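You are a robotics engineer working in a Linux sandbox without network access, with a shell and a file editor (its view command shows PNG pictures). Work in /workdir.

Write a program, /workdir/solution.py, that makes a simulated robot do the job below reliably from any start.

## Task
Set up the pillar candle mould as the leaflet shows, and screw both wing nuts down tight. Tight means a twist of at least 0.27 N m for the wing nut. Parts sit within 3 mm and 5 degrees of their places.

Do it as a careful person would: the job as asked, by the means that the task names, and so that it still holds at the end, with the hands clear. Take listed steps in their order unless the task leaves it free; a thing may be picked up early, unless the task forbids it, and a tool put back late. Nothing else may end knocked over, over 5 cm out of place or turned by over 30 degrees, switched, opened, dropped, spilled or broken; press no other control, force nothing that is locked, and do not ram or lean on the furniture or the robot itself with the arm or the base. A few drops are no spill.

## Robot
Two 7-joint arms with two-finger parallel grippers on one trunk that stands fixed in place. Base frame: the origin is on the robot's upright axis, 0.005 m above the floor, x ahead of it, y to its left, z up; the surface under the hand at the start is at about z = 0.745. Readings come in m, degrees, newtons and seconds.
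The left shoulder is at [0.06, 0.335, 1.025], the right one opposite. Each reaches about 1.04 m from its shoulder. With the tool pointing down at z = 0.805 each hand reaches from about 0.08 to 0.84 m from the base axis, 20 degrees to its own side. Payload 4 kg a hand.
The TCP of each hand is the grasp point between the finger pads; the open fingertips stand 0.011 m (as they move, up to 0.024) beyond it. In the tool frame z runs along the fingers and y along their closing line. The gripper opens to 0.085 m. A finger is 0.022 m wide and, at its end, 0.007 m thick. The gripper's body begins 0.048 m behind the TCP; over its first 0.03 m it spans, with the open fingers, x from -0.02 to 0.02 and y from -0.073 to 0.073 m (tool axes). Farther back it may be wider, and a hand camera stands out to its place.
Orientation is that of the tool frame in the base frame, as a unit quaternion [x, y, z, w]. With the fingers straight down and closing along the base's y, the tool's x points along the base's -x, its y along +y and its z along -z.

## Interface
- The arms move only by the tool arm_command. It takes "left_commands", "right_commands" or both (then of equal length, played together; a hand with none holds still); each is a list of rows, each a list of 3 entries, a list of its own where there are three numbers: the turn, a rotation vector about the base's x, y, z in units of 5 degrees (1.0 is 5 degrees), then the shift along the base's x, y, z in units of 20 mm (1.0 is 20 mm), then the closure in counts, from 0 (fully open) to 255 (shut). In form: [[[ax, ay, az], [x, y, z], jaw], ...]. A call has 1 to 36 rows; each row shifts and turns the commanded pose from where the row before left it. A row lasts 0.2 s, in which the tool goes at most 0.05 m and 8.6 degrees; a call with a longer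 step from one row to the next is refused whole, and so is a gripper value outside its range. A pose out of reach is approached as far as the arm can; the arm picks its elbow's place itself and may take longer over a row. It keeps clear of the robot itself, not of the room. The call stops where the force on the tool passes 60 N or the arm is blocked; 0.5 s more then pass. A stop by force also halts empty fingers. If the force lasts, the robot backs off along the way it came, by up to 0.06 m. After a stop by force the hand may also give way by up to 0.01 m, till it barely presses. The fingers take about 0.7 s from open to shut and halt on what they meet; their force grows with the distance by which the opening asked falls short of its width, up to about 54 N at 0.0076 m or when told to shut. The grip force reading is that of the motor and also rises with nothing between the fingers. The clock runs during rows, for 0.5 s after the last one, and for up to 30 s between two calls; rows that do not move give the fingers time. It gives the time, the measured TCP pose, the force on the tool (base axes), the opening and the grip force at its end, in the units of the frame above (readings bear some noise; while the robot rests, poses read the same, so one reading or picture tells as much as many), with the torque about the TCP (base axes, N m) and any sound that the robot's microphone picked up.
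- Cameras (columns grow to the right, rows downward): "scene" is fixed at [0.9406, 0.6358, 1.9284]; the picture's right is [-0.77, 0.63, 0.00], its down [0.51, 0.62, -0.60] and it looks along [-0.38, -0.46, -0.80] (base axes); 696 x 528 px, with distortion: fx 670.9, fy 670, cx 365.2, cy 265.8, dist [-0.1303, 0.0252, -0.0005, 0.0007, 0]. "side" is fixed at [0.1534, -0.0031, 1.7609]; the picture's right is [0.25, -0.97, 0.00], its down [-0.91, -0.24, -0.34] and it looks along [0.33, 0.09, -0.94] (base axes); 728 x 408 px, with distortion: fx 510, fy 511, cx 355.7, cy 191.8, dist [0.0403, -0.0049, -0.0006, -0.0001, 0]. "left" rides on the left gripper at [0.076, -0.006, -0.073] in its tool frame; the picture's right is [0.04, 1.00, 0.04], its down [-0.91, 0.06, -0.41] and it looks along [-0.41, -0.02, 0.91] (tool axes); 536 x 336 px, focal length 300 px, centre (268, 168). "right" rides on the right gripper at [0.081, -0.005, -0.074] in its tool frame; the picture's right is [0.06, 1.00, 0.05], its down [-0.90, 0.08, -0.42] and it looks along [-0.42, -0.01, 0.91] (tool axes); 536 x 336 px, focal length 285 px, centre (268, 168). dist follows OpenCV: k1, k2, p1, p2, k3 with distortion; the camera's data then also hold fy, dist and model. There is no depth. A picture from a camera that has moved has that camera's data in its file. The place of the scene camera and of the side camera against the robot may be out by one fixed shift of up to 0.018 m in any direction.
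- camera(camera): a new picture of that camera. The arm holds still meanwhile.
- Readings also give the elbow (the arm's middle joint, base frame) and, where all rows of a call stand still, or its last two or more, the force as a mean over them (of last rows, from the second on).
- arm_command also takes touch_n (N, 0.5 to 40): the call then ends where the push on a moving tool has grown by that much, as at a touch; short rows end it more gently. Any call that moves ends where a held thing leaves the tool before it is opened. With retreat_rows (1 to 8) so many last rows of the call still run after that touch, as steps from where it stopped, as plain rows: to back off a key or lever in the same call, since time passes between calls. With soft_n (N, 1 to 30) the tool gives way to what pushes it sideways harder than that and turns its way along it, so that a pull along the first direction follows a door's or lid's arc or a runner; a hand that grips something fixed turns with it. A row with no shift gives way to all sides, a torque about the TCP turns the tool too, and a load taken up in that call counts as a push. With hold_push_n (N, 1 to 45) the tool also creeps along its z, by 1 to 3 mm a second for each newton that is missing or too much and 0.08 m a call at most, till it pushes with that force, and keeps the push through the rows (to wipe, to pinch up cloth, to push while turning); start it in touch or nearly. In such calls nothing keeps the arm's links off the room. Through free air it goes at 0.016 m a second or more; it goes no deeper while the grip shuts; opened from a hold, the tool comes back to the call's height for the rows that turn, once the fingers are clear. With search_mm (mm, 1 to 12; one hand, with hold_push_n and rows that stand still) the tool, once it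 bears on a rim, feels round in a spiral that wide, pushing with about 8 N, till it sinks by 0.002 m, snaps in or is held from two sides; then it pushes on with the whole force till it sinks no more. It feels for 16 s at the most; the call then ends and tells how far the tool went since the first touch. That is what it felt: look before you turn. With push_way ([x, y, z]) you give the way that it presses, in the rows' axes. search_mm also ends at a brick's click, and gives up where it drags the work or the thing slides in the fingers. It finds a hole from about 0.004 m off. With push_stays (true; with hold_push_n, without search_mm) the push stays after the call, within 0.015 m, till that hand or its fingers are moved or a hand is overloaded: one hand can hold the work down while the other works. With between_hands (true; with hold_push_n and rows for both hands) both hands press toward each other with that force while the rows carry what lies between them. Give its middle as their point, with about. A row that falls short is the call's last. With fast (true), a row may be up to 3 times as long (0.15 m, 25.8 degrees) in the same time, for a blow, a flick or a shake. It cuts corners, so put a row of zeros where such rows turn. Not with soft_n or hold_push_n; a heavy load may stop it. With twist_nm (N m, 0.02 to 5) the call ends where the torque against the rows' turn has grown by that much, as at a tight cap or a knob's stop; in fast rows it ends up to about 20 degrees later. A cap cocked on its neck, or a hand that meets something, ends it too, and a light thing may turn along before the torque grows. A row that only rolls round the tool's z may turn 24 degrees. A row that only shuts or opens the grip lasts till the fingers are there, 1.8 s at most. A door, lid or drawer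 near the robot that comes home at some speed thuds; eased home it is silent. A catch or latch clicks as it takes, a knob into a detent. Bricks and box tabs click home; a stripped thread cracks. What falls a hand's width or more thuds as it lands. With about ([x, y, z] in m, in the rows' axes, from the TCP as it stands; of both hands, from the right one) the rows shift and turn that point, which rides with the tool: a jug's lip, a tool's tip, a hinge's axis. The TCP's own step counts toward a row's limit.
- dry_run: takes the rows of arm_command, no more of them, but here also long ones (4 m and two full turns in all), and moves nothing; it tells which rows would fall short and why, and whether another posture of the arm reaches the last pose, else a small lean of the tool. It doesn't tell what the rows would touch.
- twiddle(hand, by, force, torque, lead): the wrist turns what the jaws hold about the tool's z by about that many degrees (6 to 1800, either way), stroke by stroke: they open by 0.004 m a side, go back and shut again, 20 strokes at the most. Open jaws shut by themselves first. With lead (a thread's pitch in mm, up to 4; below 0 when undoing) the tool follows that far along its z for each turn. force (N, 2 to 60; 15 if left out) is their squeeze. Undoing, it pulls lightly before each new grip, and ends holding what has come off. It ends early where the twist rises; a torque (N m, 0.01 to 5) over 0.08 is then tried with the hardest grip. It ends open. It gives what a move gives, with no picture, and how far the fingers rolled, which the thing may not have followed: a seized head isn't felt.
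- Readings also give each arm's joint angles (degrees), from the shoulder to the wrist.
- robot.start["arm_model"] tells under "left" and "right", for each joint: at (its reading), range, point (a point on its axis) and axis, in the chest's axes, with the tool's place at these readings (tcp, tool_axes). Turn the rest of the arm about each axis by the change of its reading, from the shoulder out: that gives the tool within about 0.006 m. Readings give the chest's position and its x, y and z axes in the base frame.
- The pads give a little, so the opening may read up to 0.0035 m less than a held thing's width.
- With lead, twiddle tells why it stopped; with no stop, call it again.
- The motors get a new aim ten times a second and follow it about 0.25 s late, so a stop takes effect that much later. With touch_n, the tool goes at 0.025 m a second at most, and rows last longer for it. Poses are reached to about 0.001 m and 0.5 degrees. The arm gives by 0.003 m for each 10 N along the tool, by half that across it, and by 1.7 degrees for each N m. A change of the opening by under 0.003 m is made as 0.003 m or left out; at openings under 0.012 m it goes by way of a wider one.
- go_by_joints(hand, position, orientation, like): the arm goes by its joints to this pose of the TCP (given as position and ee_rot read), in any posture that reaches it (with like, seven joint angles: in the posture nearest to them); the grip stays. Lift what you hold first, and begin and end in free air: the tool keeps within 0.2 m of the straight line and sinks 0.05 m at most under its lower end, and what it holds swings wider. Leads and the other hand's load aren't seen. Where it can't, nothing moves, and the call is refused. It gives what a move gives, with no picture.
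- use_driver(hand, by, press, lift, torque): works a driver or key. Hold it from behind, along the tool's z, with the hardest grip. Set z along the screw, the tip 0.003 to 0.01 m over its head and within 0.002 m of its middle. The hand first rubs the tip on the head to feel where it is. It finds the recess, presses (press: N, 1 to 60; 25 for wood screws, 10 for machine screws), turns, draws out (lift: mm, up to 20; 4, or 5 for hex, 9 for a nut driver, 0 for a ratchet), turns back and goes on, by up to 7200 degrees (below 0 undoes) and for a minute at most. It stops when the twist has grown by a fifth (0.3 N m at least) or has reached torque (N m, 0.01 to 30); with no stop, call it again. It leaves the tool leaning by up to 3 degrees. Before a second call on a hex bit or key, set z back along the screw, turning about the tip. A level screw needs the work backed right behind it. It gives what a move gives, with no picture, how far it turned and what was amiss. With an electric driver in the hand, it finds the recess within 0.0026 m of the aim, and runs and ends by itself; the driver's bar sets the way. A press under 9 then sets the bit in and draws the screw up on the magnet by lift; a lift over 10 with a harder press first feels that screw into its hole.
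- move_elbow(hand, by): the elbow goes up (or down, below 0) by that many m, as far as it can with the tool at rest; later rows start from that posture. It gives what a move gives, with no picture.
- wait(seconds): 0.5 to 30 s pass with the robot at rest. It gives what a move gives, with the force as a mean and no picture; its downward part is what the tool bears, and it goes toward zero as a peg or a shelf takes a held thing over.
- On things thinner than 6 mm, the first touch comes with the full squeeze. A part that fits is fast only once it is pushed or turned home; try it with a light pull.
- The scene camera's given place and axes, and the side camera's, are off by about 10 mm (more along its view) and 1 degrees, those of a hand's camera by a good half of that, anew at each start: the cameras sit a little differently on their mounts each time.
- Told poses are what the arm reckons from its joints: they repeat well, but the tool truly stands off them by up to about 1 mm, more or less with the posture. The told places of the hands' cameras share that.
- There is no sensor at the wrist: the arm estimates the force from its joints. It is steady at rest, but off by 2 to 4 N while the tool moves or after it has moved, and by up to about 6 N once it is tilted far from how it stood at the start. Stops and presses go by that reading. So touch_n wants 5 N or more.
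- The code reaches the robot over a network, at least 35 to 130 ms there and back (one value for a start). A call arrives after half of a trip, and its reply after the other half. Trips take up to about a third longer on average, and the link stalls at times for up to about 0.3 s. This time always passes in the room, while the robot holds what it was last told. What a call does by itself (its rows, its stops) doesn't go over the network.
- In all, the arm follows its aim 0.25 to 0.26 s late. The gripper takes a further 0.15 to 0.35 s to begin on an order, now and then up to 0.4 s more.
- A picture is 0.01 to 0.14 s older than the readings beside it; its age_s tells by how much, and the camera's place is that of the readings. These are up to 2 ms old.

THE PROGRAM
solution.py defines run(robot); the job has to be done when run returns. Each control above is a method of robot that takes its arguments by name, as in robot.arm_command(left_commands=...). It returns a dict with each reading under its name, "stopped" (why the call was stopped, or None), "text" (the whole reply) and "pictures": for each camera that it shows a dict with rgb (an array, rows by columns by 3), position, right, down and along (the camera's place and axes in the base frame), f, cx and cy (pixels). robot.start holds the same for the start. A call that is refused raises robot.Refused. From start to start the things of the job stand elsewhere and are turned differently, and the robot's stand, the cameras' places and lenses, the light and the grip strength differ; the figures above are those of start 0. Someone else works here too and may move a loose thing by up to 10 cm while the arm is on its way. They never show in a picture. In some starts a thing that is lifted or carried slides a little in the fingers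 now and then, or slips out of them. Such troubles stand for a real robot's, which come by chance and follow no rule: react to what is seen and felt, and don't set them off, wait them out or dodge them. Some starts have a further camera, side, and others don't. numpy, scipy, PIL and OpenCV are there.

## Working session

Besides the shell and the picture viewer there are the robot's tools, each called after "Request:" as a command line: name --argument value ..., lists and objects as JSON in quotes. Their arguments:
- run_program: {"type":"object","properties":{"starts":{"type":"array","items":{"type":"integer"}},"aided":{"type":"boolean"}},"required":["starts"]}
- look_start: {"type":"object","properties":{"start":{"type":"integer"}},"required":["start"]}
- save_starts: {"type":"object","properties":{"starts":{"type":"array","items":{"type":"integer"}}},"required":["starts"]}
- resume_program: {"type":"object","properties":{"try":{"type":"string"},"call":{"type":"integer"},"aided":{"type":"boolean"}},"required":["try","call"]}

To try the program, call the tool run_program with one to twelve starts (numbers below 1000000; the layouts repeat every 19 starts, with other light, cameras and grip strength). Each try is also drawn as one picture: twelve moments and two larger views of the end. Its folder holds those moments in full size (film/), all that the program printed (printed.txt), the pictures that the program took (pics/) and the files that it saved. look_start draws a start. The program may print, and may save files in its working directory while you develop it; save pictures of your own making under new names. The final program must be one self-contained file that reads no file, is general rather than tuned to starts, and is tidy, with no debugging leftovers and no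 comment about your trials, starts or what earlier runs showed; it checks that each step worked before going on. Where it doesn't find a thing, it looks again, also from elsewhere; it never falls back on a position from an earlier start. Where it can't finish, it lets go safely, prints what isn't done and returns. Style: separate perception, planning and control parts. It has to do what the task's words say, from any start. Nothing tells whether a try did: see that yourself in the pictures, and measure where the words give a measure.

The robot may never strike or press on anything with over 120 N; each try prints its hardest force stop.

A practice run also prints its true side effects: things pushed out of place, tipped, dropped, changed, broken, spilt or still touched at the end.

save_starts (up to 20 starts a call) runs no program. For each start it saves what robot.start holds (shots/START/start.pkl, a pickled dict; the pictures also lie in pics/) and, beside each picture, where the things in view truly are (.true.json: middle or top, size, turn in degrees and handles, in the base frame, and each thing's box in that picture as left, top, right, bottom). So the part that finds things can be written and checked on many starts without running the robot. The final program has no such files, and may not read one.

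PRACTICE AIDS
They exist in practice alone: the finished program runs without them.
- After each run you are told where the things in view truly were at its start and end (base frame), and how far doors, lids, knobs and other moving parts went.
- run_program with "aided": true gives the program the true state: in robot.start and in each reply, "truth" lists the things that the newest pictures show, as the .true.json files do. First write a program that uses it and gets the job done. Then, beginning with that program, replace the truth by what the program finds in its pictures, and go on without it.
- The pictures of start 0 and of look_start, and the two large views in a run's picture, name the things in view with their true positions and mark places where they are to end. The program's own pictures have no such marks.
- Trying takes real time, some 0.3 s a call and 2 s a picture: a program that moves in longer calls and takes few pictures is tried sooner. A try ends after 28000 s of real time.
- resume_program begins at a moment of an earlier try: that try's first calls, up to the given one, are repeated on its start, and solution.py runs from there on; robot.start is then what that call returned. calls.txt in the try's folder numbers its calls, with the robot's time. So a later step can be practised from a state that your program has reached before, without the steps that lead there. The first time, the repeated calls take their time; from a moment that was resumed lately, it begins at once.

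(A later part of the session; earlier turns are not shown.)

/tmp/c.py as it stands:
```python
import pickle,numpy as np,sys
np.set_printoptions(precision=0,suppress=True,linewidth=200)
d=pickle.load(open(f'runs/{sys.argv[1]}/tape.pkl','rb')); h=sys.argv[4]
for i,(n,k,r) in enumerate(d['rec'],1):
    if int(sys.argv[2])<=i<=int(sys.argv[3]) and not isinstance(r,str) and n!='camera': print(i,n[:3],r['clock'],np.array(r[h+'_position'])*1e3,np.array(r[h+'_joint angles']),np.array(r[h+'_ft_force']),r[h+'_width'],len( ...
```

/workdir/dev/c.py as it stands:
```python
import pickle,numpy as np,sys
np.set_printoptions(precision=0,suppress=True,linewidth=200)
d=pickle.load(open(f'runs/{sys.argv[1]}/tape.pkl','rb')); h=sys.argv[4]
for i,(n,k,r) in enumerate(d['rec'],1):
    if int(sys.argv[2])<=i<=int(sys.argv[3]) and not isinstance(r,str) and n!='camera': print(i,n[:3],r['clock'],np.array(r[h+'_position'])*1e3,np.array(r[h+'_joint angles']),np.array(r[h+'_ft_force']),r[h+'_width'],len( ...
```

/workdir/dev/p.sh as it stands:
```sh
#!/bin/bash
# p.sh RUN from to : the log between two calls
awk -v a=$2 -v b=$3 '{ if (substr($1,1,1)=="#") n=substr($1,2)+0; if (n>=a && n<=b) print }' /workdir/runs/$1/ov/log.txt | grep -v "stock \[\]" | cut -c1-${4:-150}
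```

```bash
cd /workdir; cat dev/src/i_job.py
```

```text
# ======================================================================
# The job
# ======================================================================

MOST_STEPS, MOST_SETBACKS, MOST_VAIN_HUNTS = 100, 20, 3


class Hopeless(Exception):
    """Trying again will not help."""


class Job:
    """Looks at the next part, moves it one step toward its seat and looks again, till all is in place."""

    def __init__(self, crew):
        self.crew, self.scene = crew, crew.get_bearings()
        self.clue, self.shunned, self.tight, self.handler = self.scene.base.middle, [], set(), None
        self.vain_hunts = 0

    def undone(self):
        steps = [f"placing a {kind.name}" for kind in self.scene.kit.values() for _ in self.scene.free_seats(kind)]
        return steps + ["tightening a nut"] * (2 - len(self.tight))

    def work(self):
        setbacks, step = 0, self.take_stock
        for _ in range(MOST_STEPS):
            try:
                step()
                step = self.advance
            except Trouble as trouble:
                print(f"Setback: {trouble}.")
                setbacks, step = setbacks + 1, self.recover
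                self.clue = trouble.place if isinstance(trouble, Lost) else self.scene.base.middle
            if not self.undone():
                return
            if setbacks > MOST_SETBACKS or self.vain_hunts > MOST_VAIN_HUNTS:
                break
        raise Hopeless("too many tries have failed")

    def take_stock(self):
        scene = self.scene
        by_the_boards = ndimage.distance_transform_edt(~scene.table.raised) * Plan.STEP < 0.12
        scene.take_stock(scene.survey, by_the_boards, 0.57)
        for board in scene.table.boards:
            if any(map(scene.missing, scene.kit.values())):
                self.look_around(board.middle)

    def recover(self):
        """Empties the hand and, after a setback near the mould, checks what has been mounted."""
        self.free_hand()
        if np.linalg.norm((self.clue - self.scene.base.middle)[:2]) < 0.15:
            with contextlib.suppress(NoWay):
                self.look_around(self.scene.base.middle)

    def advance(self):
        scene = self.scene
        for seat in {seat for name, seat in scene.mounted if name == "nut"} - self.tight:
            Screwing(self.crew, self.handler.arm, seat).finish()
            self.tight.add(seat)
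            print("A wing nut is tight.")
            self.free_hand()
            return
        if scene.missing(scene.next_kind()):
            self.hunt()
        kind = scene.next_kind()
        if not scene.loose_of(kind):
            raise Hopeless(f"no {kind.name} is to be found")
        part, views = self.inspect(scene.loose_of(kind)[0])
        if not part:
            print(f"A {kind.name} is in its seat.")
        elif scene.premature():
            self.move_on(*self.inspect(scene.loosen(scene.premature()[-1])))
        else:
            self.move_on(part, views)

    def look_around(self, place):
        scene = self.scene
        views = self.crew.look_over(np.r_[place[:2], scene.table.height + 0.02], 2)
        if np.linalg.norm(place[:2] - scene.base.middle[:2]) < 0.02 and scene.follow_mould(views):
            scene.review(views)
        scene.take_stock(views, Plan.around(place, 0.22), 0.52)
        return views

    def hunt(self):
        """Looks over more and more of the table till the parts that are due have turned up."""
        def way_to(place):
            return np.linalg.norm(place[:2] - self.clue[:2])

        scene, seen = self.scene, []
        likely = [scene.base.middle, *(board.middle for board in scene.table.boards)]
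        grid = [place for place in lattice(0.6, 0.24) + [0.42, 0] if place[0] < 0.8 and Plan.at(scene.table.top, place)]
        for place in [self.clue, *sorted(likely, key=way_to), *sorted(grid, key=way_to)]:
            with contextlib.suppress(NoWay):
                seen.append((self.look_around(place), Plan.around(place, 0.22)))
            if not scene.missing(scene.next_kind()):
                return
        self.vain_hunts += 1
        for views, region in seen:
            scene.take_stock(views, region, 0.4)

    def inspect(self, part):
        """Looks closely at a part. Gives it as it lies, or None if it is due and in its seat, and the views."""
        scene, views = self.scene, []
        marks = apply(part.pose, part.shape.skin[::len(part.shape.skin) // 25])
        for count in range(1, 5):
            views.append(self.crew.look_at(part.middle, 0.12 + part.shape.radius, 27, views, marks=marks))
            if count == 1:
                continue
            if np.linalg.norm(part.middle - scene.base.middle) < 0.1:
                if scene.follow_mould(views) and part.kind == scene.next_kind().name and scene.check_seat(part, views):
                    return None, views
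            sureness, found = scene.relocate(part, views)
            if sureness > 0.7 - 0.07 * count or sureness < 0.2:
                break
        if sureness < 0.42:
            scene.doubt(part)
            raise Lost(f"the {part.kind} is not where it was thought to be", part.middle)
        scene.loose[scene.loose.index(part)] = found
        return found, views

    def move_on(self, part, views):
        """Brings the part into its seat, or to a place and attitude from which it can get there."""
        move = Planner(self.scene, part, self.crew.arms, self.shunned).plan()
        if not move:
            self.scene.doubt(part)
            raise Lost(f"there is no way to grip the {part.kind}", part.middle)
        self.handler = handler = Handler(self.crew, part, move)
        target = move.target
        self.shunned.append(part.pose @ move.grasp.tool)
        if isinstance(move, Push):
            handler.push(views)
            return
        handler.pick(views)
        try:
            if target.seat is None:
                handler.set_down(target.pose, target.then.pose)
                return
            handler.insert()
        except NoWay:
            self.shunned.append(target.pose @ move.grasp.tool)
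            raise
        if handler.kind.screwed:
            handler.start_thread()
        else:
            handler.let_go()

    def free_hand(self):
        """Gets the hand empty, open and clear of the table."""
        arm = self.crew.active
        if arm.load:
            self.handler.put_back()
        elif arm.opening < WIDE_OPEN - MM:
            self.handler.let_go()
        else:
            self.crew.rise(arm, CLEAR)


def run(robot):
    crew, job = Crew(robot), None
    try:
        job = Job(crew)
        job.work()
    except (Trouble, Hopeless, robot.Refused) as trouble:
        print(f"Giving up: {trouble}.")
    with contextlib.suppress(Trouble, robot.Refused):
        if job:
            job.free_hand()
        crew.use(None)
    undone = job.undone() if job else ["the whole job"]
    print("Not done: " + ", ".join(undone) + "." if undone else "The mould is set up and both wing nuts are tight.")
```

```bash
cd /workdir; cat dev/src/f2_grasps.py
```

```text
GAP = 5 * MM


@dataclass
class Grasp:
    """The tool's pose in the part's frame, the part's width there and how far back the fingers are clear of it."""
    tool: np.ndarray
    width: float
    standoff: float
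    rough: bool

    @property
    def opening(self):
        return self.width + 2 * GAP

    def fits(self, width):
        """Whether fingers that have halted at this width hold the part."""
        return width > 2 * MM and (self.rough or abs(width - self.width) < 3.5 * MM)


class Grasps:
    """All grasps of one kind of part, as arrays. Those with the same attitude differ only by a few millimetres."""

    def __init__(self, kind, holds, rough=False):
        mm, rows = kind.scale * MM, []
        for attitude, (hold, side, angle) in enumerate(itertools.product(holds, (1, -1), np.arange(0, 360, 7.5))):
            frame = shift(np.array(hold.point) * mm) @ turn(hold.closing, angle) @ swing(Y, side * hold.closing)
            tip = fingertip(hold.width * mm)
            for rank, depth in enumerate(hold.depths):
                for offset in (0, *hold.offsets, *np.negative(hold.offsets)):
                    rows.append((frame @ shift([offset * MM, 0, depth * mm - tip]), hold.width * mm,
                                 hold.cost + rank + abs(offset) / 8, attitude))
        self.kind, self.rough = kind, rough
        self.tools, self.widths, self.costs, self.attitudes = map(np.array, zip(*rows))

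    def __getitem__(self, index):
        tool, width = self.tools[index], self.widths[index]
        nearest = apply(inverse(tool), self.kind.shape.skin)[:, 2].min()
        return Grasp(tool, width, min(fingertip(width) - nearest + 12 * MM, 0.06), self.rough)

    def above(self, pose, level):
        """Which grasps of the part at this pose keep the hand over the level."""
        up, height = np.split(pose[2] @ self.tools, [3], axis=1)
        tips = (height[:, 0] + up[:, 2] * fingertip(self.widths) - abs(up[:, 0]) * 11 * MM
                - abs(up[:, 1]) * self.widths / 2)
        palm = (height + up @ np.vstack(PALM.corners).T).min(axis=1)
        return (tips > level - 0.5 * MM) & (palm > level + 5 * MM)


def pinches(kind, pose):
    """Rough holds all round the part as it lies, which serve to take it out of a tight place.

    A pad that closes along a nut's axis may jam between the wings, so such a hold is the last resort.
    """
    skin = kind.shape.skin / (kind.scale * MM)
    centre = skin.mean(axis=0)
    depth = -((skin - centre) @ pose[2, :3]).min()
    for way in range(0, 180, 9):
        closing = heading(way) @ pose[:3, :3]
        across, length = (skin - centre) @ closing, np.ptp(skin @ np.cross(pose[2, :3], closing))
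        width, may_jam = np.ptp(across), kind.screwed and abs(closing[0]) < 0.6 * abs(closing[2])
        if width < 65:
            yield Hold(centre + closing * (across.min() + width / 2), closing, width, (depth - 1.5, depth / 2, 0),
                       (4, 8, *np.arange(20, length / 4, 12)), width * length / 1500 + 30 * may_jam)


class Stop:
    """A pose in which a part is picked up or let go, with the cost of each grasp there for each arm.

    Let go, the part comes to rest at the stop called then, or in the seat with the given number.
    """

    def __init__(self, grasps, pose, arms, bodies, seat=None, toll=0.0, most_lean=80):
        self.grasps, self.pose, self.bodies, self.seat, self.toll = grasps, pose, bodies, seat, toll
        self.then, self.checked, kind = self, set(), grasps.kind
        lean = np.degrees(np.arccos(np.clip(-grasps.tools[:, :3, 2] @ pose[2, :3], -1, 1)))
        if seat is None:
            fitting = (lean < most_lean) & grasps.above(pose, apply(pose, kind.shape.skin)[:, 2].min())
            costs, lift = (lean / 35) ** 2, 0.03
        else:
            fitting = (lean < 1) & (grasps.costs == 0) if kind.screwed else lean < 25
            costs, lift = (lean / 10) ** 2, kind.entry[2]
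        self.costs = np.full((len(arms), len(lean)), np.inf, np.float32)
        if fitting.any():
            _, first, back = np.unique(grasps.attitudes[fitting], return_index=True, return_inverse=True)
            tools = pose @ grasps.tools[fitting][first]
            for row, arm in zip(self.costs, arms):
                comfort = arm.kinematics.solve(np.r_[tools, shift(Z * lift) @ tools])[1].reshape(2, -1).mean(axis=0)
                row[fitting] = (costs + grasps.costs / 2)[fitting] + comfort[back]

    def toll_from(self, source):
        return self.toll + apart(source.pose, self.pose)[1] / 120 * (self.seat is None)

    def check(self, index):
        """Adds what the things around make this grasp cost; tells whether that had been done before."""
        if index in self.checked:
            return True
        self.checked.add(index)
        grasp, part = self.grasps[index], self.grasps.kind.body(self.pose)
        tool = self.pose @ grasp.tool
        way = [tool @ shift(-Z * back) for back in np.linspace(0, grasp.standoff, 4)]
        grounds = [body for body in self.bodies if body.kind in GROUNDS]
        things = [body for body in self.bodies if body.kind not in GROUNDS]

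        def crowded(margin):
            """Only the ground may come nearer than the margin, and only from below."""
            hands = [(fingers(grasp.width), tool)] + [(fingers(grasp.opening), pose) for pose in way]
            raised = shift(Z * (margin + 0.6 * MM))
            return any(touches(shape, pose, things, margin) or touches(shape, raised @ pose, grounds, margin)
                       for shape, pose in hands)

        if any(touches(PALM, pose, self.bodies, 5 * MM) for pose in way[::3]):
            self.costs[:, self.grasps.attitudes == self.grasps.attitudes[index]] += 2
            self.costs[:, index] = np.inf
        elif (crowded(MM) or touches(PALM, tool, [part], 3 * MM)
              or any(touches(fingers(grasp.opening), pose, [part], 2 * MM) for pose in way)):
            self.costs[:, index] = np.inf
        else:
            self.costs[:, index] += 3 * crowded(2.5 * MM) + crowded(6 * MM) + touches(PALM, tool, things, 0.02)
        return False


@dataclass
class Transfer:
    """One move of a part: by which arm, with which grasp, and to which stop."""
    arm: object
    grasp: Grasp
    target: Stop


@dataclass
class Push:
    """One slide of a part that lies loosely between the fingers: by which arm, with which grasp, to which pose."""
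    arm: object
    grasp: Grasp
    target: np.ndarray


def best_transfer(source, target, arms):
    """The cheapest transfer between two stops and its cost, which is infinite if there is none."""
    while True:
        costs = source.costs + target.costs
        arm, index = np.unravel_index(costs.argmin(), costs.shape)
        if np.isinf(costs[arm, index]) or (source.check(index) and target.check(index)):
            return Transfer(arms[arm], source.grasps[index], target), costs[arm, index] + target.toll_from(source)


def first_transfer(source, targets, arms):
    """The first of the cheapest chain of transfers from the source into a seat, by an A* search."""
    def expand(stop, spent, first):
        for target in targets:
            bound = spent + (stop.costs + target.costs).min() + target.toll_from(stop) + rest[target.then]
            heapq.heappush(queue, (bound, next(order), spent, stop, target, first))

    finish = np.min([target.costs for target in targets if target.seat is not None], axis=0)
    rest = {stop: 0 if stop.seat is not None else min((stop.costs + finish).min(), finish.min() + 15)
            for stop in targets}
    queue, order, reached = [], itertools.count(), set()
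    expand(source, 0, None)
    while queue and np.isfinite(queue[0][0]):
        bound, _, spent, stop, target, first = heapq.heappop(queue)
        if target.then in reached:
            continue
        transfer, cost = best_transfer(stop, target, arms)
        if spent + cost + rest[target.then] > bound + 0.01:
            heapq.heappush(queue, (spent + cost + rest[target.then], next(order), spent, stop, target, first))
        elif target.seat is not None:
            return first or transfer
        else:
            reached.add(target.then)
            expand(target.then, spent + cost, first or transfer)
    return None


class Planner:
    """Chooses the next transfer or push of one part. Tool poses like the shunned ones cost extra."""

    def __init__(self, scene, part, arms, shunned):
        self.scene, self.part, self.arms, self.shunned = scene, part, arms, shunned
        self.kind, self.bodies = scene.kit[part.kind], scene.obstacles(part)

    def plan(self):
        """The next move, or None. A lying nut with no room for a finger beside a wing is first pushed clear."""
        grasps = Grasps(self.kind, self.kind.holds)
        if self.kind is not self.scene.next_kind():
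            return self._set_aside(grasps) or self._pull_clear()
        push = self.kind.screwed and tilt_of(self.part.pose) > 45 and self._push_clear()
        if push and any(self._is_blocked(unit(self.part.pose[:3, 0] * [side, side, 0]) * 0.017) for side in (-1, 1)):
            return push
        source, seats = self._stop(grasps, self.part.pose), self._seats(grasps)
        return (first_transfer(source, seats, self.arms)
                or first_transfer(source, seats + self._rests(grasps), self.arms) or push or self._pull_clear())

    def _stop(self, grasps, pose, **traits):
        stop = Stop(grasps, pose, self.arms, self.bodies, **traits)
        for tool in self.shunned:
            if np.linalg.norm(tool[:3, 3] - pose[:3, 3]) < 2 * self.kind.shape.radius + 0.02:
                off = inverse(tool) @ pose @ grasps.tools - np.eye(4)
                stop.costs += 3 * (abs(off[:, :3]) < [0.15, 0.15, 0.15, 0.012]).all(axis=(1, 2))
        return stop

    def _seats(self, grasps):
        kind = self.kind
        turns = [turn(Z, yaw) for yaw in range(0, 360, 30)] if kind.screwed else kind.symmetries
        return [self._stop(grasps, self.scene.base.pose @ kind.seats[seat] @ same, seat=seat)
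                for seat in self.scene.free_seats(kind) for same in turns]

    @cached_property
    def _room(self):
        """For each cell of the plan, how much free and level ground the part would have around it there."""
        table = self.scene.table
        free = (table.from_edge > 0.04) & ~Plan.footprint(self.scene.things(self.part))
        room = sum(ndimage.distance_transform_edt(level & free) for level in (table.raised, table.bare & ~table.raised))
        return np.minimum(room * Plan.STEP - self.part.shape.radius, 0.04)

    @cached_property
    def _spots(self):
        """A few level places with room for the part, near it and around the mould, each with its toll."""
        scene, part = self.scene, self.part
        places = Plan.places(np.argwhere(self._room > 0.015)[::7])
        spots = np.c_[places, scene.table.ground(places)]
        tolls = 8 + 10 * np.linalg.norm(spots - part.middle, axis=1) - 60 * Plan.at(self._room, places)
        anchors = [part.middle, *(part.middle + ring(0.1, 0, 3)), *(scene.base.middle + ring(0.18, 0, 6)[1:])]
        chosen = {(40 * np.linalg.norm(places - anchor[:2], axis=1) + tolls).argmin()
                  for anchor in anchors if len(spots)}
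        return [(spots[i], tolls[i]) for i in sorted(chosen)]

    def _rests(self, grasps):
        """The stops at which the part may be put down on its way, to be turned over or gripped anew."""
        kind, stops = self.kind, []
        for (spot, toll), yaw, lie in itertools.product(self._spots, range(0, 360, 30), kind.lies[:2]):
            frame = shift(spot) @ turn(Z, yaw)
            rest = self._stop(grasps, frame @ kind.resting(lie), toll=toll)
            stops.append(rest)
            for share in (0.55, 1) if kind.slack and lie is kind.lies[0] else ():
                tilted = frame @ kind.resting(turn(X, share * kind.slack))
                stops.append(self._stop(grasps, tilted, toll=toll + 1.5 * share ** 2))
                stops[-1].then = rest
        return stops

    def _is_blocked(self, way):
        """Whether the part meets something as it slides by so much."""
        return any(touches(self.part.shape, shift(way * share + Z * 4 * MM) @ self.part.pose, self.bodies, MM)
                   for share in (0.25, 0.5, 0.75, 1))

    def _ways_out(self):
        """The ways by which the part can slide over level ground into the open, each with its cost."""
        place, table = self.part.middle, self.scene.table
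        least = max(0, Plan.at(self._room, place) + 8 * MM)
        for way in np.vstack([ring(length, 0, 60) for length in (0.04, 0.07)]):
            room = Plan.at(self._room, place + way)
            if room > least and table.ground(place + way) == table.ground(place) and not self._is_blocked(way):
                yield way, 50 * np.linalg.norm(way) - 400 * min(room, 0.025)

    def _pushes(self):
        """The pushes along those ways, with one finger before the part and one behind it, each with its cost."""
        part, offsets = self.part, np.linspace(-10.5, 10.5, 7) * MM
        heart, level = apply(part.pose, part.shape.heart), self.scene.table.ground(part.middle) + 3 * MM
        for (way, cost), side, offset in itertools.product(self._ways_out(), (-1, 1), offsets):
            frame = pose_of(np.c_[np.cross(Z, unit(way)) * side, unit(way) * side, -Z], heart)
            across = apply(inverse(frame) @ part.pose, part.shape.skin)[:, 1]
            width = np.ptp(across)
            tool = at_height(frame @ shift([offset, across.min() + width / 2, 0]), level + fingertip(width))
            grasp = Grasp(inverse(part.pose) @ tool, width, standoff=0.03, rough=True)
            if (all(apart(tool, other)[0] > 6 * MM for other in self.shunned)
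                    and line_is_clear(shift(way) @ tool, tool, grasp.opening, self.bodies, 1.5 * MM)):
                for arm in self.arms:
                    discomfort = arm.kinematics.solve([tool, shift(way) @ tool])[1].mean()
                    yield Push(arm, grasp, shift(way) @ part.pose), cost + discomfort + (offset / (4 * MM)) ** 2

    def _push_clear(self):
        push, cost = min(self._pushes(), key=lambda option: option[1], default=(None, np.inf))
        return push if np.isfinite(cost) else None

    def _pull_clear(self):
        return self._set_aside(Grasps(self.kind, pinches(self.kind, self.part.pose), rough=True))

    def _set_aside(self, grasps):
        source, lying = self._stop(grasps, self.part.pose), self.kind.resting(pose_of(self.part.pose[:3, :3]))
        options = [best_transfer(source, self._stop(grasps, shift(spot) @ lying, toll=toll, most_lean=20), self.arms)
                   for spot, toll in self._spots]
        transfer, cost = min(options, key=lambda option: option[1], default=(None, np.inf))
        return transfer if np.isfinite(cost) else None
```

```bash
cd /workdir; cat dev/src/g_arm.py; cat dev/lean.py; sed -n 1,400p runs/040_start37/printed.txt | head -80
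```

```text
# ======================================================================
# Control: one arm with its gripper and camera
# ======================================================================

WIDE_OPEN = 0.085
STIFFNESS = np.array([5000, 5000, 2800])


class NoWay(Trouble):
    """The arm can't get to a pose."""


class Lost(Trouble):
    """A part is gone from the place where it was last known to be."""

    def __init__(self, text, place):
        super().__init__(text)
        self.place = place


class Arm:
    """aim is the tool pose last commanded, pose the measured one, load the body in the fingers."""

    def __init__(self, robot, side):
        self.robot, self.side = robot, side
        self.kinematics = Kinematics(robot.start["arm_model"][side], np.array(robot.start["chest position"]))
        self._read(robot.start)
        self.aim, self.opening, self.load = self.pose, self.width, None
        self.mount = Belief(inverse(self.pose) @ camera_pose(robot.camera(camera=side)["pictures"][side]), 7, 0.7)

    def _read(self, reply):
        def reading(name):
            return np.array(reply[f"{self.side}_{name}"], float)

        self.pose = pose_of(Rotation.from_quat(reading("ee_rot")).as_matrix(), reading("position"))
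        self.force, self.torque, self.joints = reading("ft_force"), reading("ft_torque"), reading("joint angles")
        self.width = float(reading("width"))

    def _note(self, reply, guarded=False):
        """Takes in a move's reply and tells whether the move was stopped, as only a guarded one may be."""
        self._read(reply)
        why = reply["stopped"] or ""
        if why:
            self.aim = self.pose
        if "left the tool" in why or (self.load and self.width < self.opening + 1.2 * MM):
            self.load = None
            raise Lost("the part left the fingers", self.pose[:3, 3])
        if why and not guarded:
            raise Trouble(why)
        return bool(why)

    def _play(self, steps, **guard):
        jaw = float(np.clip((85.2 - self.opening / MM) / 0.336, 0, 255))
        rows = [[list(np.degrees(step[3:]) / 5), list(step[:3] / 0.02), jaw] for step in steps]
        return any(self._note(self.robot.arm_command(**{f"{self.side}_commands": rows[i:i + 36]}, **guard), bool(guard))
                   for i in range(0, len(rows), 36))

    def line(self, goal, pace=0.02, swing_pace=5.0, **guard):
        """Goes straight to the goal, by so much a row. Tells whether the guard ended the move early."""
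        start, way = self.aim, goal[:3, 3] - self.aim[:3, 3]
        distance, angle = apart(start, goal)
        count = max(1, int(np.ceil(max(distance / pace, angle / swing_pace) - 1e-6)))
        self.aim = goal
        if self._play([np.r_[way, twist_of(goal @ inverse(start))[3:]] / count] * count, **guard):
            if "touch_n" in guard:
                self.aim = between(start, goal, (self.pose[:3, 3] - start[:3, 3]) @ way / (distance ** 2 + 1e-12))
            return True
        return False

    def move(self, goal, pace=0.02):
        """Goes straight through free air and makes sure that it arrived."""
        self.line(goal, pace)
        distance, angle = apart(self.pose, goal)
        if distance > 6 * MM or angle > 4:
            self.aim = self.pose
            raise Trouble("the arm fell short of its aim")

    def jump(self, goal, joints):
        """Goes by the joints to a posture. A move that bulges or is refused is made in two halves."""
        halfway = (joints + self.joints) / 2
        middle = self.kinematics.forward(halfway)
        bulge = (middle - (self.pose + goal) / 2)[:3, 3]
        if bulge[2] > -0.035 and np.linalg.norm(bulge) < 0.15:
            try:
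                reply = self.robot.go_by_joints(hand=self.side, position=list(goal[:3, 3]), like=list(joints),
                                                orientation=list(Rotation.from_matrix(goal[:3, :3]).as_quat()))
                self.aim = goal
                self._note(reply)
                return
            except self.robot.Refused as refusal:
                if abs(joints - self.joints).max() < 50:
                    raise NoWay(f"the arm finds no way: {refusal}") from None
        self.jump(middle, halfway)
        self.jump(goal, joints)

    def feel(self, goal):
        """Goes gently toward the goal and stops at a touch, which it tells."""
        return self.line(goal, 5 * MM, touch_n=7)

    def climb(self, route):
        if route.first is not self.aim:
            self.move(route.first, 0.012 if self.load else 0.03)

    def follow(self, route):
        """Goes from the route's first pose to its goal, or as near to it as it gets without a touch."""
        self.jump(route.last, route.way[-1])
        if route.last is not route.goal and self.feel(route.goal):
            self.move(shift(Z * 8 * MM) @ self.aim)

    def press(self, force):
        """Pushes straight down harder by about this force, by aiming lower, unless what it bears on gives way."""
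        slack, height = self.force, self.pose[2, 3]
        for _ in range(5):
            excess = self.force - slack - Z * force
            if np.linalg.norm(excess) > 6.5 and self.pose[2, 3] > height - 5 * MM:
                self.line(shift(excess / STIFFNESS) @ self.aim, 4 * MM)

    def ease(self):
        """Ends a push."""
        if self.pose[2, 3] > self.aim[2, 3] + 0.5 * MM:
            self.line(shift(Z * (self.pose[2, 3] - self.aim[2, 3])) @ self.aim, 6 * MM)

    def grope(self):
        """Feels round for the opening on whose rim the load stands."""
        self._play([np.zeros(6)] * 2, hold_push_n=8, search_mm=4, push_way=[0, 0, -1])
        self.aim = self.pose

    @property
    def roll(self):
        return self.kinematics.roll_of(self.pose)

    def spin(self, degrees, pace, sink=0.0, **guard):
        """Turns the tool clockwise about its z while it sinks by so much. Tells whether the guard ended that."""
        count, axis = int(np.ceil(abs(degrees) / pace)), self.aim[:3, 2]
        self.aim = self.aim @ shift(Z * sink) @ turn(Z, degrees)
        return self._play([np.r_[axis * sink, axis * np.radians(degrees)] / max(count, 1)] * count, **guard)

    def pause(self, rows=1):
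        self._play([np.zeros(6)] * rows)

    def set_opening(self, opening):
        if abs(opening - self.opening) > MM:
            self.opening = float(np.clip(opening, 0, WIDE_OPEN))
            self.pause()

    def look(self):
        self.pause()
        return View(self.robot.camera(camera=self.side)["pictures"][self.side], self.mount, self.width)



def _lean_test(job):
    s=job.scene; crew=job.crew; kind=s.kit['nut']; rng=np.random.default_rng(int(abs(s.scale*1e6)))
    job.take_stock(); part=s.loose_of(kind)[0]; s.next_kind=lambda:kind
    def find(part):
        for _ in range(3):
            try: return job.inspect(part)
            except Lost as e:
                res.append('?'); old=list(s.loose); job.look_around(e.place); new=[p for p in s.loose if p not in old and p.kind=='nut']
                if not new: raise Hopeless('nut gone')
                part=new[0]
        raise Hopeless('nut gone')
    res=[]
    try:
      while len(REC)<900:
        try:
            part,views=find(part)
            T=Planner(s,part,crew.arms,job.shunned).plan()
            if not T: raise Hopeless('no plan')
            job.shunned.append(part.pose@T.grasp.tool); roll=abs(90-angle_between(part.pose[:3,0],Z))
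            if isinstance(T,Push):
                res.append(f'push{roll:.0f}'); job.handler=h=Handler(crew,part,T); h.push(views); continue
            if not T.grasp.rough:
                T=Planner(s,part,crew.arms,[])._set_aside(Grasps(kind,kind.holds))
                for _ in range(400):
                    b=[s.table.wood,s.table.wood,s.base][rng.integers(3)]
                    q=rng.integers(4); P=b.pose@turn(Z,90*q); half=np.roll(np.ptp(b.shape.bounds,axis=0)[:2],q)/2
                    lie=kind.lies[1] if tilt_of(part.pose)>60 else turn(X,60)
                    rest=turn(Z,rng.uniform(-45,45)+180*rng.integers(2))@kind.resting(lie); x0=apply(rest,kind.shape.skin)[:,0].min()
                    pose=P@shift([half[0]-rng.uniform(-6,9)*MM-x0,rng.uniform(-1,1)*(half[1]-.03),8*MM])@rest; tool=pose@T.grasp.tool
                    if (Plan.at(s.table.from_edge,pose[:3,3])>.07 and np.isfinite(T.arm.kinematics.solve([tool])[1][0])
                        and hand_is_clear(tool,.05,[t for t in s.things(part) if t is not s.base],.025) and hand_is_clear(shift(Z*.008)@tool,.05,[s.base],.004)): break
                else: raise Hopeless('no spot')
                job.handler=h=Handler(crew,part,T); h.pick(views); h.set_down(pose,shift(-Z*6*MM)@pose); part=s.loose[0]; res.append('.'); job.shunned.clear(); continue
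            job.handler=h=Handler(crew,part,T); c=T.grasp.tool[:3,1]
            res.append(f"th{np.degrees(np.arctan2(abs(c[0]),abs(c[2]))):.0f}/r{roll:.0f}")
            h.pick(views); res[-1]+=f'/w{T.arm.width/MM:.0f}'
            h.set_down(T.target.pose,T.target.then.pose)
        except Trouble as e:
            res.append(f'!{len(REC)}'+str(e)[4:22]); job.free_hand()
        part=s.loose[0] if part not in s.loose else part
        arm=crew.active; arm.set_opening(6*MM); arm.pause(3)
        if arm.width>9*MM: res.append('JAM'); break
        arm.set_opening(WIDE_OPEN)
    finally: builtins.print(f'scale {s.scale:.3f}',' '.join(res))
Job.work=_lean_test
Job.undone=lambda s:['(practice harness)']
scale 0.944 . push0 ? push1 . push1 push0 . push0 push0 . push0 ? . push0 . push0 . push22 push0 . push0 ? . push20 push0 . push18 ?
#729 Giving up: nut gone.
#731 Not done: (practice harness).
```

```bash
cd /workdir; python3 dev/c.py 040_start37 128 142 left 2>&1 | cut -c1-260; echo; python3 dev/c.py 040_start37 128 142 right 2>&1 | cut -c1-260; dev/p.sh 040_start37 120 160 | cut -c1-220
```

```text
Traceback (most recent call last):
  File "/workdir/dev/c.py", line 5, in <module>
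    if int(sys.argv[2])<=i<=int(sys.argv[3]) and not isinstance(r,str) and n!='camera': print(i,n[:3],r['clock'],np.array(r[h+'_position'])*1e3,np.array(r[h+'_joint angles']),np.array(r[h+'_ft_force']),r[h+'_width'],len(k.get(h+'_commands',[])),np.array(k['pos
                                                                                                                                                                                                                                                                    
KeyError: 'left_commands'

129 arm 252.7 [ 556. -410.  821.] [-27.  46. -12.  87. -13.  55. -93.] [-0. -1. -2.] 0.0387 1 [0. 0. 0.] 
130 go_ 260.8 [ 570. -456.  806.] [-32.  49. -32.  87.  30.  52.  51.] [ 0.  0. -1.] 0.0387 0 [ 570. -457.  806.] 
131 arm 261.7 [ 570. -456.  806.] [-32.  49. -32.  87.  30.  52.  51.] [ 0.  0. -1.] 0.0387 1 [0. 0. 0.] 
133 arm 262.8 [ 571. -457.  806.] [-32.  49. -32.  86.  29.  54.  51.] [ 0. -0. -1.] 0.0387 1 [1. 0. 0.] 
134 arm 264.8 [ 570. -457.  776.] [-31.  52. -30.  87.  30.  51.  50.] [-1. -0.  0.] 0.0387 6 [ -0.   0. -30.] 
135 arm 266.0 [ 570. -457.  776.] [-31.  52. -30.  87.  30.  51.  50.] [-1.  0. -0.] 0.0308 1 [0. 0. 0.] 
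136 arm 269.3 [ 617. -484.  777.] [-30.  57. -30.  74.  30.  58.  55.] [-0. -0.  1.] 0.0308 15 [ 61. -35.   0.] stopped in row 13 (right hand)
137 arm 270.2 [ 617. -484.  777.] [-30.  57. -30.  74.  30.  58.  55.] [ 0. -0. -0.] 0.0308 1 [0. 0. 1.] 
138 arm 271.4 [ 617. -484.  777.] [-30.  57. -30.  74.  30.  58.  55.] [ 0. -0. -1.] 0.0387 1 [0. 0. 0.] 
139 arm 272.7 [ 618. -484.  807.] [-31.  55. -31.  73.  28.  61.  56.] [1. 0. 0.] 0.0387 3 [ 0. -0. 30.] 
140 arm 274.4 [ 617. -484.  939.] [-31.  46. -33.  63.  24.  78.  60.] [-1. -1. -1.] 0.0387 5 [  0.   0. 131.] 
141 arm 276.5 [ 617. -484.  939.] [-31.  46. -33.  63.  24.  78.  60.] [-1. -1. -1.] 0.0852 1 [0. 0. 0.] 
142 go_ 278.4 [ 603. -508.  815.] [-27.  64. -15.  48.   4.  88.  48.] [-2. -1. -1.] 0.0852 0 [ 603. -508.  815.] 
#120 234s stock ['nut [575.1 -451.] t99']
#128 247s relocate nut 0.67 2 moved [0.4 -0.2 -0.3] err [0.5 -0.2 -0.5] t97/97
#128 247s plan push right [60.6 -35. 0.] w28.7 off 7 1s
#132 262s confirm True 0.69 [-0.6 0.3 0.3] err [-0.1 0.1 -0.1] t97/97
#136 269s touch push [-13.9 7.6 1.]
#147 283s relocate nut 0.73 2 moved [-9.9 6.7 -1.6] err [0.2 0.2 0.3] t113/114
#147 283s plan right w36.8 lean 31>57 seat None to [701.5 -498. 752.] t26 5s
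#151 296s confirm True 0.76 [0.2 -0.3 -0.] err [0.4 -0.1 0.3] t113/114
#156 303s pick w36.8 [0.1 0.1 0.7]
#159 306s load nut 0.81 [0.3 0.1 -0.2] [-0.1 -0.1 0.8] err [0.2 0.8 0.4] t113/114
```

```bash
cd /workdir; cat dev/src/d4_scene.py; cat dev/hook.py | head -120
```

```text
TABLE_HEIGHT, TALLEST = 0.745, 0.145
GROUNDS = ("table", "board")
SURE = 0.6
FROM_AFAR = (14, 7, 4, 3, 2, 2)


def refit(views, body, others, reaches=FROM_AFAR):
    fit([(view, body) for view in views], [body.belief], others, reaches)
    return body


class Scene:
    """What is known of the table and the things on it. Mounted parts, by kind and seat, ride with the base."""

    def __init__(self, survey, base):
        self.survey, self.base = survey, base
        self.scale, self.loose, self.sticks, self.doubted = 1.0, [], [], []
        self.mounted, self.on_base = {}, {}
        self.measure([])

    def measure(self, close_ups):
        """Calibrates the cameras on the base and then finds the furniture."""
        self.scale *= calibrate(self.survey + close_ups, self.base)
        if close_ups:
            self.scale *= calibrate(self.survey + close_ups, self.base, pads=True)
        self.kit, self.table = make_kit(self.scale), Table(self.survey, self.base.pose[2, 3])
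        self.leaflet = find_leaflet(self.survey, self.base)[0]

    def mould(self):
        return [self.base, *self.mounted.values()]

    def things(self, but=None):
        things = [*self.mould(), self.leaflet, *self.sticks, *self.loose]
        return [body for body in things if body is not but]

    def obstacles(self, but=None, headroom=0.0):
        """All that a hand must keep clear of. The table's left end, with a shelf beyond it, counts as a wall."""
        return [barrier("table", (-1, 2), (-2, 2), (0, self.table.height + headroom)), *self.table.boards,
                barrier("wall", (-1, 2), (self.table.left_end + 0.03, 2), (0, 3)), *self.things(but)]

    def free_seats(self, kind):
        return [seat for seat in range(len(kind.seats)) if (kind.name, seat) not in self.mounted]

    def next_kind(self):
        return next(kind for kind in self.kit.values() if self.free_seats(kind))

    def loose_of(self, kind):
        return [part for part in self.loose if part.kind == kind.name]

    def missing(self, kind):
        return len(self.free_seats(kind)) > len(self.loose_of(kind))

    def doubt(self, part):
        """Forgets a loose part; what shows in its place counts for less from now on."""
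        self.loose.remove(part)
        self.doubted.append(part.middle)

    def _rated(self, kind, pose, views, others, reaches=(7, 5, 3, 2, 2)):
        body = refit(views, kind.body(pose, 15, 15), others, reaches)
        return merit(views, body, self.table, others), body

    def _candidates(self, kind, views, others, region):
        """Lists of rated bodies: lying in each of the usual ways, then fallen onto a free seat or the base."""
        for lie in kind.lies:
            yield search(kind, lie, views, self.table, others, region)
        for seat in (self.base.pose @ kind.seats[seat] for seat in self.free_seats(kind)):
            if Plan.at(region, seat[:3, 3]):
                yield [self._rated(kind, seat @ shift(share * kind.entry) @ turn(Z, yaw), views, others)
                       for share in (0, 0.4, 0.8) for yaw in range(0, 180 if kind.screwed else 1, 20)]
        by_the_base = region & ndimage.binary_dilation(Plan.footprint([self.base]), iterations=10)
        ledges = [self.table.height + height * MM for height in (3, 12, 20)]
        for lie in kind.lies if by_the_base.any() else ():
            yield search(kind, lie, views, self.table, others, by_the_base, ledges)

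    def _best(self, kind, views, others, region, enough, doubted=()):
        found = []
        for candidates in self._candidates(kind, views, others, region):
            found += [(value - sum(0.1 for place in doubted if np.linalg.norm(place - body.middle) < 0.03), body)
                      for value, body in candidates]
            found.sort(key=lambda result: -result[0])
            if found and found[0][0] > enough:
                break
        return found

    def take_stock(self, views, region, least):
        """Adds the missing parts that the views show over this region of the plan with at least this merit."""
        region = region & self.table.top & ~Plan.footprint([self.leaflet])
        for kind in map(self.kit.get, ("band", "bar", "half", "pin", "nut")):
            if kind.screwed and self.table.wood and not self.sticks:
                self.sticks = [find_sticks(self.survey, self.table.wood, self.things())[0]]
            while self.missing(kind):
                found = self._best(kind, views, self.things(), region, SURE, self.doubted)
                if not found or found[0][0] < least:
                    break
                self.loose.append(kind.body(kind.levelled(found[0][1].pose)))

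    def relocate(self, part, views):
        """The loose part as close views show it at or near its place, with its merit."""
        kind, others, radius = self.kit[part.kind], self.things(part), part.shape.radius
        for board in self.table.boards + self.sticks:
            board.belief.renew(board.pose, (2, 2, 0.1), (0.02, 0.02, 0.4))
            refit(views, board, self.things())
        found = [self._rated(kind, part.pose, views, others, FROM_AFAR)]
        if found[0][0] < SURE + 0.1:
            region = Plan.around(apply(part.pose, part.shape.heart), 0.7 * radius)
            near = self._best(kind, views, others, region, SURE + 0.1)
            found += [result for result in near if np.linalg.norm(result[1].middle - part.middle) < radius]
            pose = max(found, key=lambda result: result[0])[1].pose
            for axis, way in itertools.product((X, Y, Z), (-4 * MM, 4 * MM)):
                lever = np.linalg.norm(np.cross(kind.shape.skin - kind.shape.middle, axis), axis=1).max()
                rocked = pose @ about(kind.shape.middle, turn(axis, np.degrees(way / lever)))
                found.append(self._rated(kind, rocked, views, others))
        best, body = max(found, key=lambda result: result[0])
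        return best, kind.body(kind.levelled(body.pose))

    def confirm(self, part, view, earlier):
        """Corrects the part's pose by a view from just over it; tells whether it is still in its place."""
        kind, others = self.kit[part.kind], self.things(part)
        body = refit([view], kind.body(part.pose, (3, 3, 0.5), 1), others)
        if (np.linalg.norm(body.middle - part.middle) > 4 * MM
                or agreement([view], body, others) < 0.5 * agreement(earlier, part, others)):
            return False
        fit([(each, body) for each in (view, *earlier)], [body.belief, *(each.stance for each in earlier)], others,
            reaches=(4, 3, 2, 2))
        twist = twist_of(inverse(part.pose) @ body.pose)
        part.belief.pose = part.pose @ nudge(twist * [1, 1, 1, 0, 0, 1]) if tilt_of(part.pose) < 0.1 else body.pose
        return True

    def follow_mould(self, views, held=()):
        """Follows the mould, which is loose on the table; tells whether the views show it."""
        belief, others = self.base.belief, [*self.things(), *held]
        last = shift(Z * (self.table.height - belief.pose[2, 3])) @ belief.pose

        def starts():
            yield last
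            turned = [last @ turn(Z, yaw) for yaw in range(-60, 61, 3)]
            yield from (pose for _, pose in scan(views, self.base, turned, 0.12, 3 * MM, held)[:3])

        for pose in starts():
            belief.renew(pose, (8, 8, 0.4), (0.03, 0.03, 5))
            fit(list(itertools.product(views, self.mould())), [belief], others, reaches=(8, 6, 4, 3, 2, 2))
            if agreement(views, self.base, others) > 0.35:
                return True
        belief.pose = last
        return False

    def follow_load(self, view, load):
        """The held part as the view shows it, for it may have slid or swung between the pads."""
        def rated(pose, place, angle):
            body = refit([view], load.at(pose, place, angle, held=True), self.things())
            return agreement([view], body, self.things()), body

        kept = rated(load.pose, (0.4, 0.3, 1.5), (0.5, 1, 1))
        moved = max((rated(shift(Z * slide * MM) @ turn(Y, swung) @ load.pose, (10, 0.3, 10), (0.5, 10, 1))
                     for slide in (0, -8, 8, 18) for swung in (0, -12, 12)), key=lambda result: result[0])
        best, body = moved if moved[0] > max(kept[0] + 0.06, 0.45) else kept
        return body if best > 0.25 else load

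    def follow_nut(self, view, seat, expected):
        """The pose of the nut on a stud, which is expected at about this height and yaw."""
        kind, stud = self.kit["nut"], self.base.pose @ self.kit["nut"].seats[seat]
        height = np.clip(expected[2, 3], self.bar_top(), stud[2, 3] + 3 * MM)
        pose = pose_of((swing(expected[:3, 2], Z) @ expected)[:3, :3], [*stud[:2, 3], height])
        others = self.things(self.mounted["nut", seat])
        best = 0.3, pose
        for yaw in sorted(range(-90, 90, 15), key=abs):
            nut = kind.body(pose @ turn(Z, yaw), (0.4, 0.4, 1), (0.1, 0.1, 10))
            refit([view], nut, others, (7, 4, 3, 2, 2))
            best = max(best, (agreement([view], nut, others), nut.pose), key=lambda result: result[0])
            if best[0] > SURE:
                break
        return best[1]

    def bar_top(self):
        return self.base.pose[2, 3] + BAR_TOP * self.scale * MM

    def mount(self, kind, seat, pose):
        """Notes that a part stands upright in a seat, at this pose."""
        local = inverse(self.base.pose) @ pose
        local = self.on_base[kind.name, seat] = about(apply(local, kind.shape.middle), swing(local[:3, 2], Z)) @ local
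        self.mounted[kind.name, seat] = Body(kind.name, kind.shape.moved(local), self.base.belief)

    def check_seat(self, part, views):
        """Counts the part as mounted if the views show it properly in a free seat, and tells whether they do."""
        kind, others = self.kit[part.kind], self.things(part)
        body = max((refit(views, kind.body(part.pose, 4, 3), others, FROM_AFAR[skip:]) for skip in range(3)),
                   key=lambda fitted: agreement(views, fitted, others))
        for seat, same in itertools.product(self.free_seats(kind), kind.symmetries):
            pose = kind.levelled(body.pose) @ same
            if kind.sits(inverse(self.base.pose @ kind.seats[seat]) @ pose) and agreement(views, body, others) > 0.48:
                self.loose.remove(part)
                self.mount(kind, seat, pose)
                self.review(views)
                return True
        return False

    def review(self, views):
        """Until a nut holds them, counts mounted parts as loose again if they should show in their seats but don't."""
        if not any(self.kit[name].screwed for name, _ in self.mounted):
            for part in list(self.mounted.values()):
                shown = unhidden(views, part, self.things())
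                if shown > 0.12 and agreement(views, part, self.things()) < min(0.45, 0.8 * shown):
                    self.loosen(part)

    def loosen(self, part):
        """The part as a loose one, which it counts as from now on."""
        for key in [key for key, body in self.mounted.items() if body is part]:
            del self.mounted[key]
            part = self.kit[part.kind].body(self.base.pose @ self.on_base[key])
            self.loose.insert(0, part)
        return part

    def premature(self):
        """The parts that are on the mould before their turn, in the order of the leaflet."""
        names = list(self.kit)
        return [part for name in names[names.index(self.next_kind().name) + 1:] for part in self.things()
                if part.kind == name and np.linalg.norm((part.middle - self.base.middle)[:2]) < 0.04]




# ---------------- development hook ----------------
import pickle,time,sys,os,traceback
np.set_printoptions(precision=1,suppress=True,linewidth=250)
NAME={'base':'mould base','half':'mould half','pin':'wick pin','band':'clamp band','bar':'top bar','nut':'wing nut'}
REC=[]; NOW={'clock':0,'truth':[],'n':0}; OVER=[]
def say(*a): log(f"#{NOW['n']} {NOW['clock']:.0f}s",' '.join(' '.join(str(x) for x in a).split()).replace('[ ','[').replace(' ]',']'))
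import builtins
def log(*t):
    with open(OUT+'/log.txt','a') as f: f.write(' '.join(t)+'\n')
def print(*a):
    t=' '.join(map(str,a)); log(t)
    if 'in its seat' not in t: builtins.print(f"#{NOW['n']}",t[:200])
class Tape:
    def __init__(s,robot,past=(),start=None):
        s.robot,s.past=robot,list(past); s.start=start or robot.start; s.Refused=robot.Refused
    def __getattr__(s,name):
        def call(**k):
            if len(REC)>1300: raise RuntimeError('too many calls')
            if s.past:
                n,_,r=s.past.pop(0); assert n==name,f'tape diverges at {len(REC)}: {n} {name}'
            else:
                try: r=getattr(s.robot,name)(**k)
                except s.Refused as e: r=str(e)
            if not isinstance(r,str) and name!='camera': r={a:b for a,b in r.items() if a!='pictures'}
            REC.append((name,k,r)); NOW['n']=len(REC)
            if isinstance(r,str): say('REFUSED',name,r[:150]); raise s.Refused(r)
            NOW['clock']=r.get('clock',NOW['clock'])
            if name=='camera': NOW['truth']=r.get('truth',[])
            odd=[f'{a}:{b}'[:170] for a,b in r.items() if 'reach' in a or a=='heard' or (a=='stopped' and b and 'asked' not in b)]
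            if odd: say('!!',*odd)
            if 'search_mm' in k: say('GROPE',[l for l in r['text'].split('\n') if not l.startswith(('left','right','chest','clock','truth'))])
            return {a:b for a,b in r.items() if a!='truth'}
        return call
def err(body,pose=None):
    pose=body.pose if pose is None else pose; m=apply(pose,body.shape.middle); T=[t for t in NOW['truth'] if t['name']==NAME[body.kind]]
    if not T: return f'at {m/MM} t{tilt_of(pose):.0f}'
    t=min(T,key=lambda t:np.linalg.norm(t['centre']-m)); return f"err {(m-t['centre'])/MM} t{tilt_of(pose):.0f}/{t['tilt']}"
def overlay(views,bodies,others,tag):
    for v in views:
        px=[v.outline(b,others)[1] for b in bodies]; P=px[0] if len(px[0]) else np.array([[0,0],[535,335.]])
        c=(P.min(0)+P.max(0))/2; k=240/(np.ptp(P,axis=0).max()+40); M=np.c_[np.eye(2)*k,120-c*k]
        im=cv2.warpAffine(np.ascontiguousarray(v.rgb[...,::-1]),M,(240,240),flags=cv2.INTER_CUBIC)
        for q,col in zip(px,[(0,255,0)]+[(0,200,255)]*9):
            for p in (q-c)*k+120: cv2.circle(im,(int(p[0]*16),int(p[1]*16)),7,col,-1,cv2.LINE_AA,4)
        cv2.putText(im,f"{NOW['n']} {tag}",(2,12),0,.42,(255,0,255),1); OVER.append(1); cv2.imwrite(f"{OUT}/{NOW['n']:04d}_{len(OVER):03d}_{tag.split()[0]}.jpg",im)
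def spy(cls,name):
    def deco(f):
        old=getattr(cls,name); setattr(cls,name,lambda *a,**k:f(old,*a,**k))
    return deco
@spy(Scene,'take_stock')
def _(old,s,*a):
    n=len(s.loose); old(s,*a); say('stock',[f'{p.kind} {p.middle[:2]/MM} t{tilt_of(p.pose):.0f}' for p in s.loose[n:]])
@spy(Scene,'relocate')
def _(old,s,part,views):
    m,b=old(s,part,views); say('relocate',b.kind,f'{m:.2f}',len(views),'moved',(b.middle-part.middle)/MM,err(b)); overlay(views,[b],s.things(part),f'reloc {m:.2f}'); return m,b
@spy(Scene,'confirm')
def _(old,s,part,view,earlier):
    m=part.middle; r=old(s,part,view,earlier); say('confirm',r,f'{agreement([view],part,s.things()):.2f}',(part.middle-m)/MM,err(part)); overlay([view],[part],s.things(),'confirm'); return r
@spy(Scene,'follow_mould')
def _(old,s,views,held=()):
    p=s.base.pose; r=old(s,views,held); t=twist_of(inverse(p)@s.base.pose)
    NOW['mould']=f"mould {r} {agreement(views,s.base,[*s.things(),*held]):.2f} {t[:3]/MM} {np.degrees(t[5]):.1f} {err(s.base).split(' t')[0]}"
    if held or not r: say(NOW['mould']); overlay(views,[*s.mould(),*held],[*s.things(),*held],'mould')
    return r
@spy(Scene,'follow_load')
def _(old,s,view,load):
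    b=old(s,view,load); say('load',b.kind,f'{agreement([view],b,s.things()):.2f}',(b.middle-load.middle)/MM,np.degrees(twist_of(b.pose@inverse(load.pose))[3:]),err(b,view.pose_of(b))); overlay([view],[b],s.things(),'load'); return b
@spy(Scene,'follow_nut')
def _(old,s,view,seat,exp):
    p=old(s,view,seat,exp); b=s.kit['nut'].body(p); o=s.things(s.mounted['nut',seat])
    NOW['nut']=f"nut {agreement([view],b,o):.2f} {(p-exp)[:3,3]/MM} gap {(p[2,3]-s.bar_top())/MM:.1f} {err(b).split(' t')[0]}"; overlay([view],[b,s.base],o,'nut'); return p
@spy(Screwing,'_grip')
def _(old,s): n=len(REC); old(s); NOW['g']=len(REC),s.arm.pose,len(REC)-n,s.arm.width
@spy(Screwing,'_note_nut')
def _(old,s,pose):
    if 'g' in NOW:
        n,at,c,w=NOW.pop('g'); h=s.arm.side; say(f'stroke {s.arm.kinematics.roll_of(at):.0f}>{s.arm.roll:.0f}','RETRY'*(c>5),f'w{w/MM:.1f}>{s.arm.width/MM:.1f} sunk {(at-s.arm.pose)[2,3]/MM:.1f}',NOW['nut'],NOW['mould'].split(' err')[0].split(' at')[0],'|',' '.join(f"{r[h+'_ft_force'][2]:.0f}/{r[h+'_ft_torque'][2]:.2f}"+'S'*bool(r['stopped']) for _,_,r in REC[n:] if not isinstance(r,str)).replace('0.','.'))
    old(s,pose)
@spy(Scene,'check_seat')
def _(old,s,part,views):
    k=s.kit[part.kind]; b=max((refit(views,k.body(part.pose,4,3),s.things(part),FROM_AFAR[i:]) for i in range(3)),key=lambda b:agreement(views,b,s.things(part))); off=min((apply(inverse(s.base.pose@q),b.middle)-k.shape.middle for q in k.seats),key=np.linalg.norm)
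    a=agreement(views,b,s.things(part)); overlay(views,[b,s.base],s.things(part),f'seat {a:.2f}'); rest=[f'{m.kind} {agreement(views,m,s.things()):.2f}' for m in s.mounted.values()]
    r=old(s,part,views); say('seat',r,part.kind,f'{a:.2f}',off/MM,err(b),NOW['mould'],*rest); return r
@spy(Planner,'plan')
def _(old,s):
    t0=time.process_time(); T=old(s)
    if isinstance(T,Push): say('plan push',T.arm.side,(T.target-s.part.pose)[:3,3]/MM,f'w{T.grasp.width/MM:.1f} off {apply(inverse(T.grasp.tool),s.part.shape.heart)[0]/MM:.0f} {time.process_time()-t0:.0f}s')
    elif T: say('plan',T.arm.side,'rough'*T.grasp.rough,f"w{T.grasp.width/MM:.1f} lean {180-tilt_of(s.part.pose@T.grasp.tool):.0f}>{180-tilt_of(T.target.pose@T.grasp.tool):.0f} seat {T.target.seat} to",T.target.pose[:3,3]/MM,f"t{tilt_of(T.target.pose):.0f} {time.process_time()-t0:.0f}s")
    return T
@spy(Handler,'pick')
def _(old,s,views):
    try: old(s,views)
    finally: say('pick',f'w{s.arm.width/MM:.1f}',twist_of(inverse(s.part.pose@s.grasp.tool)@s.arm.pose)[:3]/MM)
@spy(Arm,'feel')
def _(old,s,goal):
    r=old(s,goal)
    if s.load and (r or sys._getframe(2).f_code.co_name!='follow'): say('feel',r,((s.pose-goal)@s.load.pose)[:3,3]/MM,'f',s.force)
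    elif r and sys._getframe(2).f_code.co_name!='_reach': say('touch',sys._getframe(2).f_code.co_name,(s.pose-goal)[:3,3]/MM)
    return r
OUT='ov'; plain_run=run
def run(robot):
    os.makedirs(OUT,exist_ok=True); past,start=(),None
    if RESUME: d=pickle.load(open(f'/workdir/runs/{RESUME[0]}/tape.pkl','rb')); past,start=d['rec'][:RESUME[1]],d['start']
    tape=Tape(robot,past,start)
    try: plain_run(tape)
    except Exception as e: log(traceback.format_exc()); print('CRASH',repr(e))
    finally:
        say('cpu',time.process_time())
        if OUT=='ov': pickle.dump(dict(start=tape.start,rec=REC),open('tape.pkl','wb'))
```

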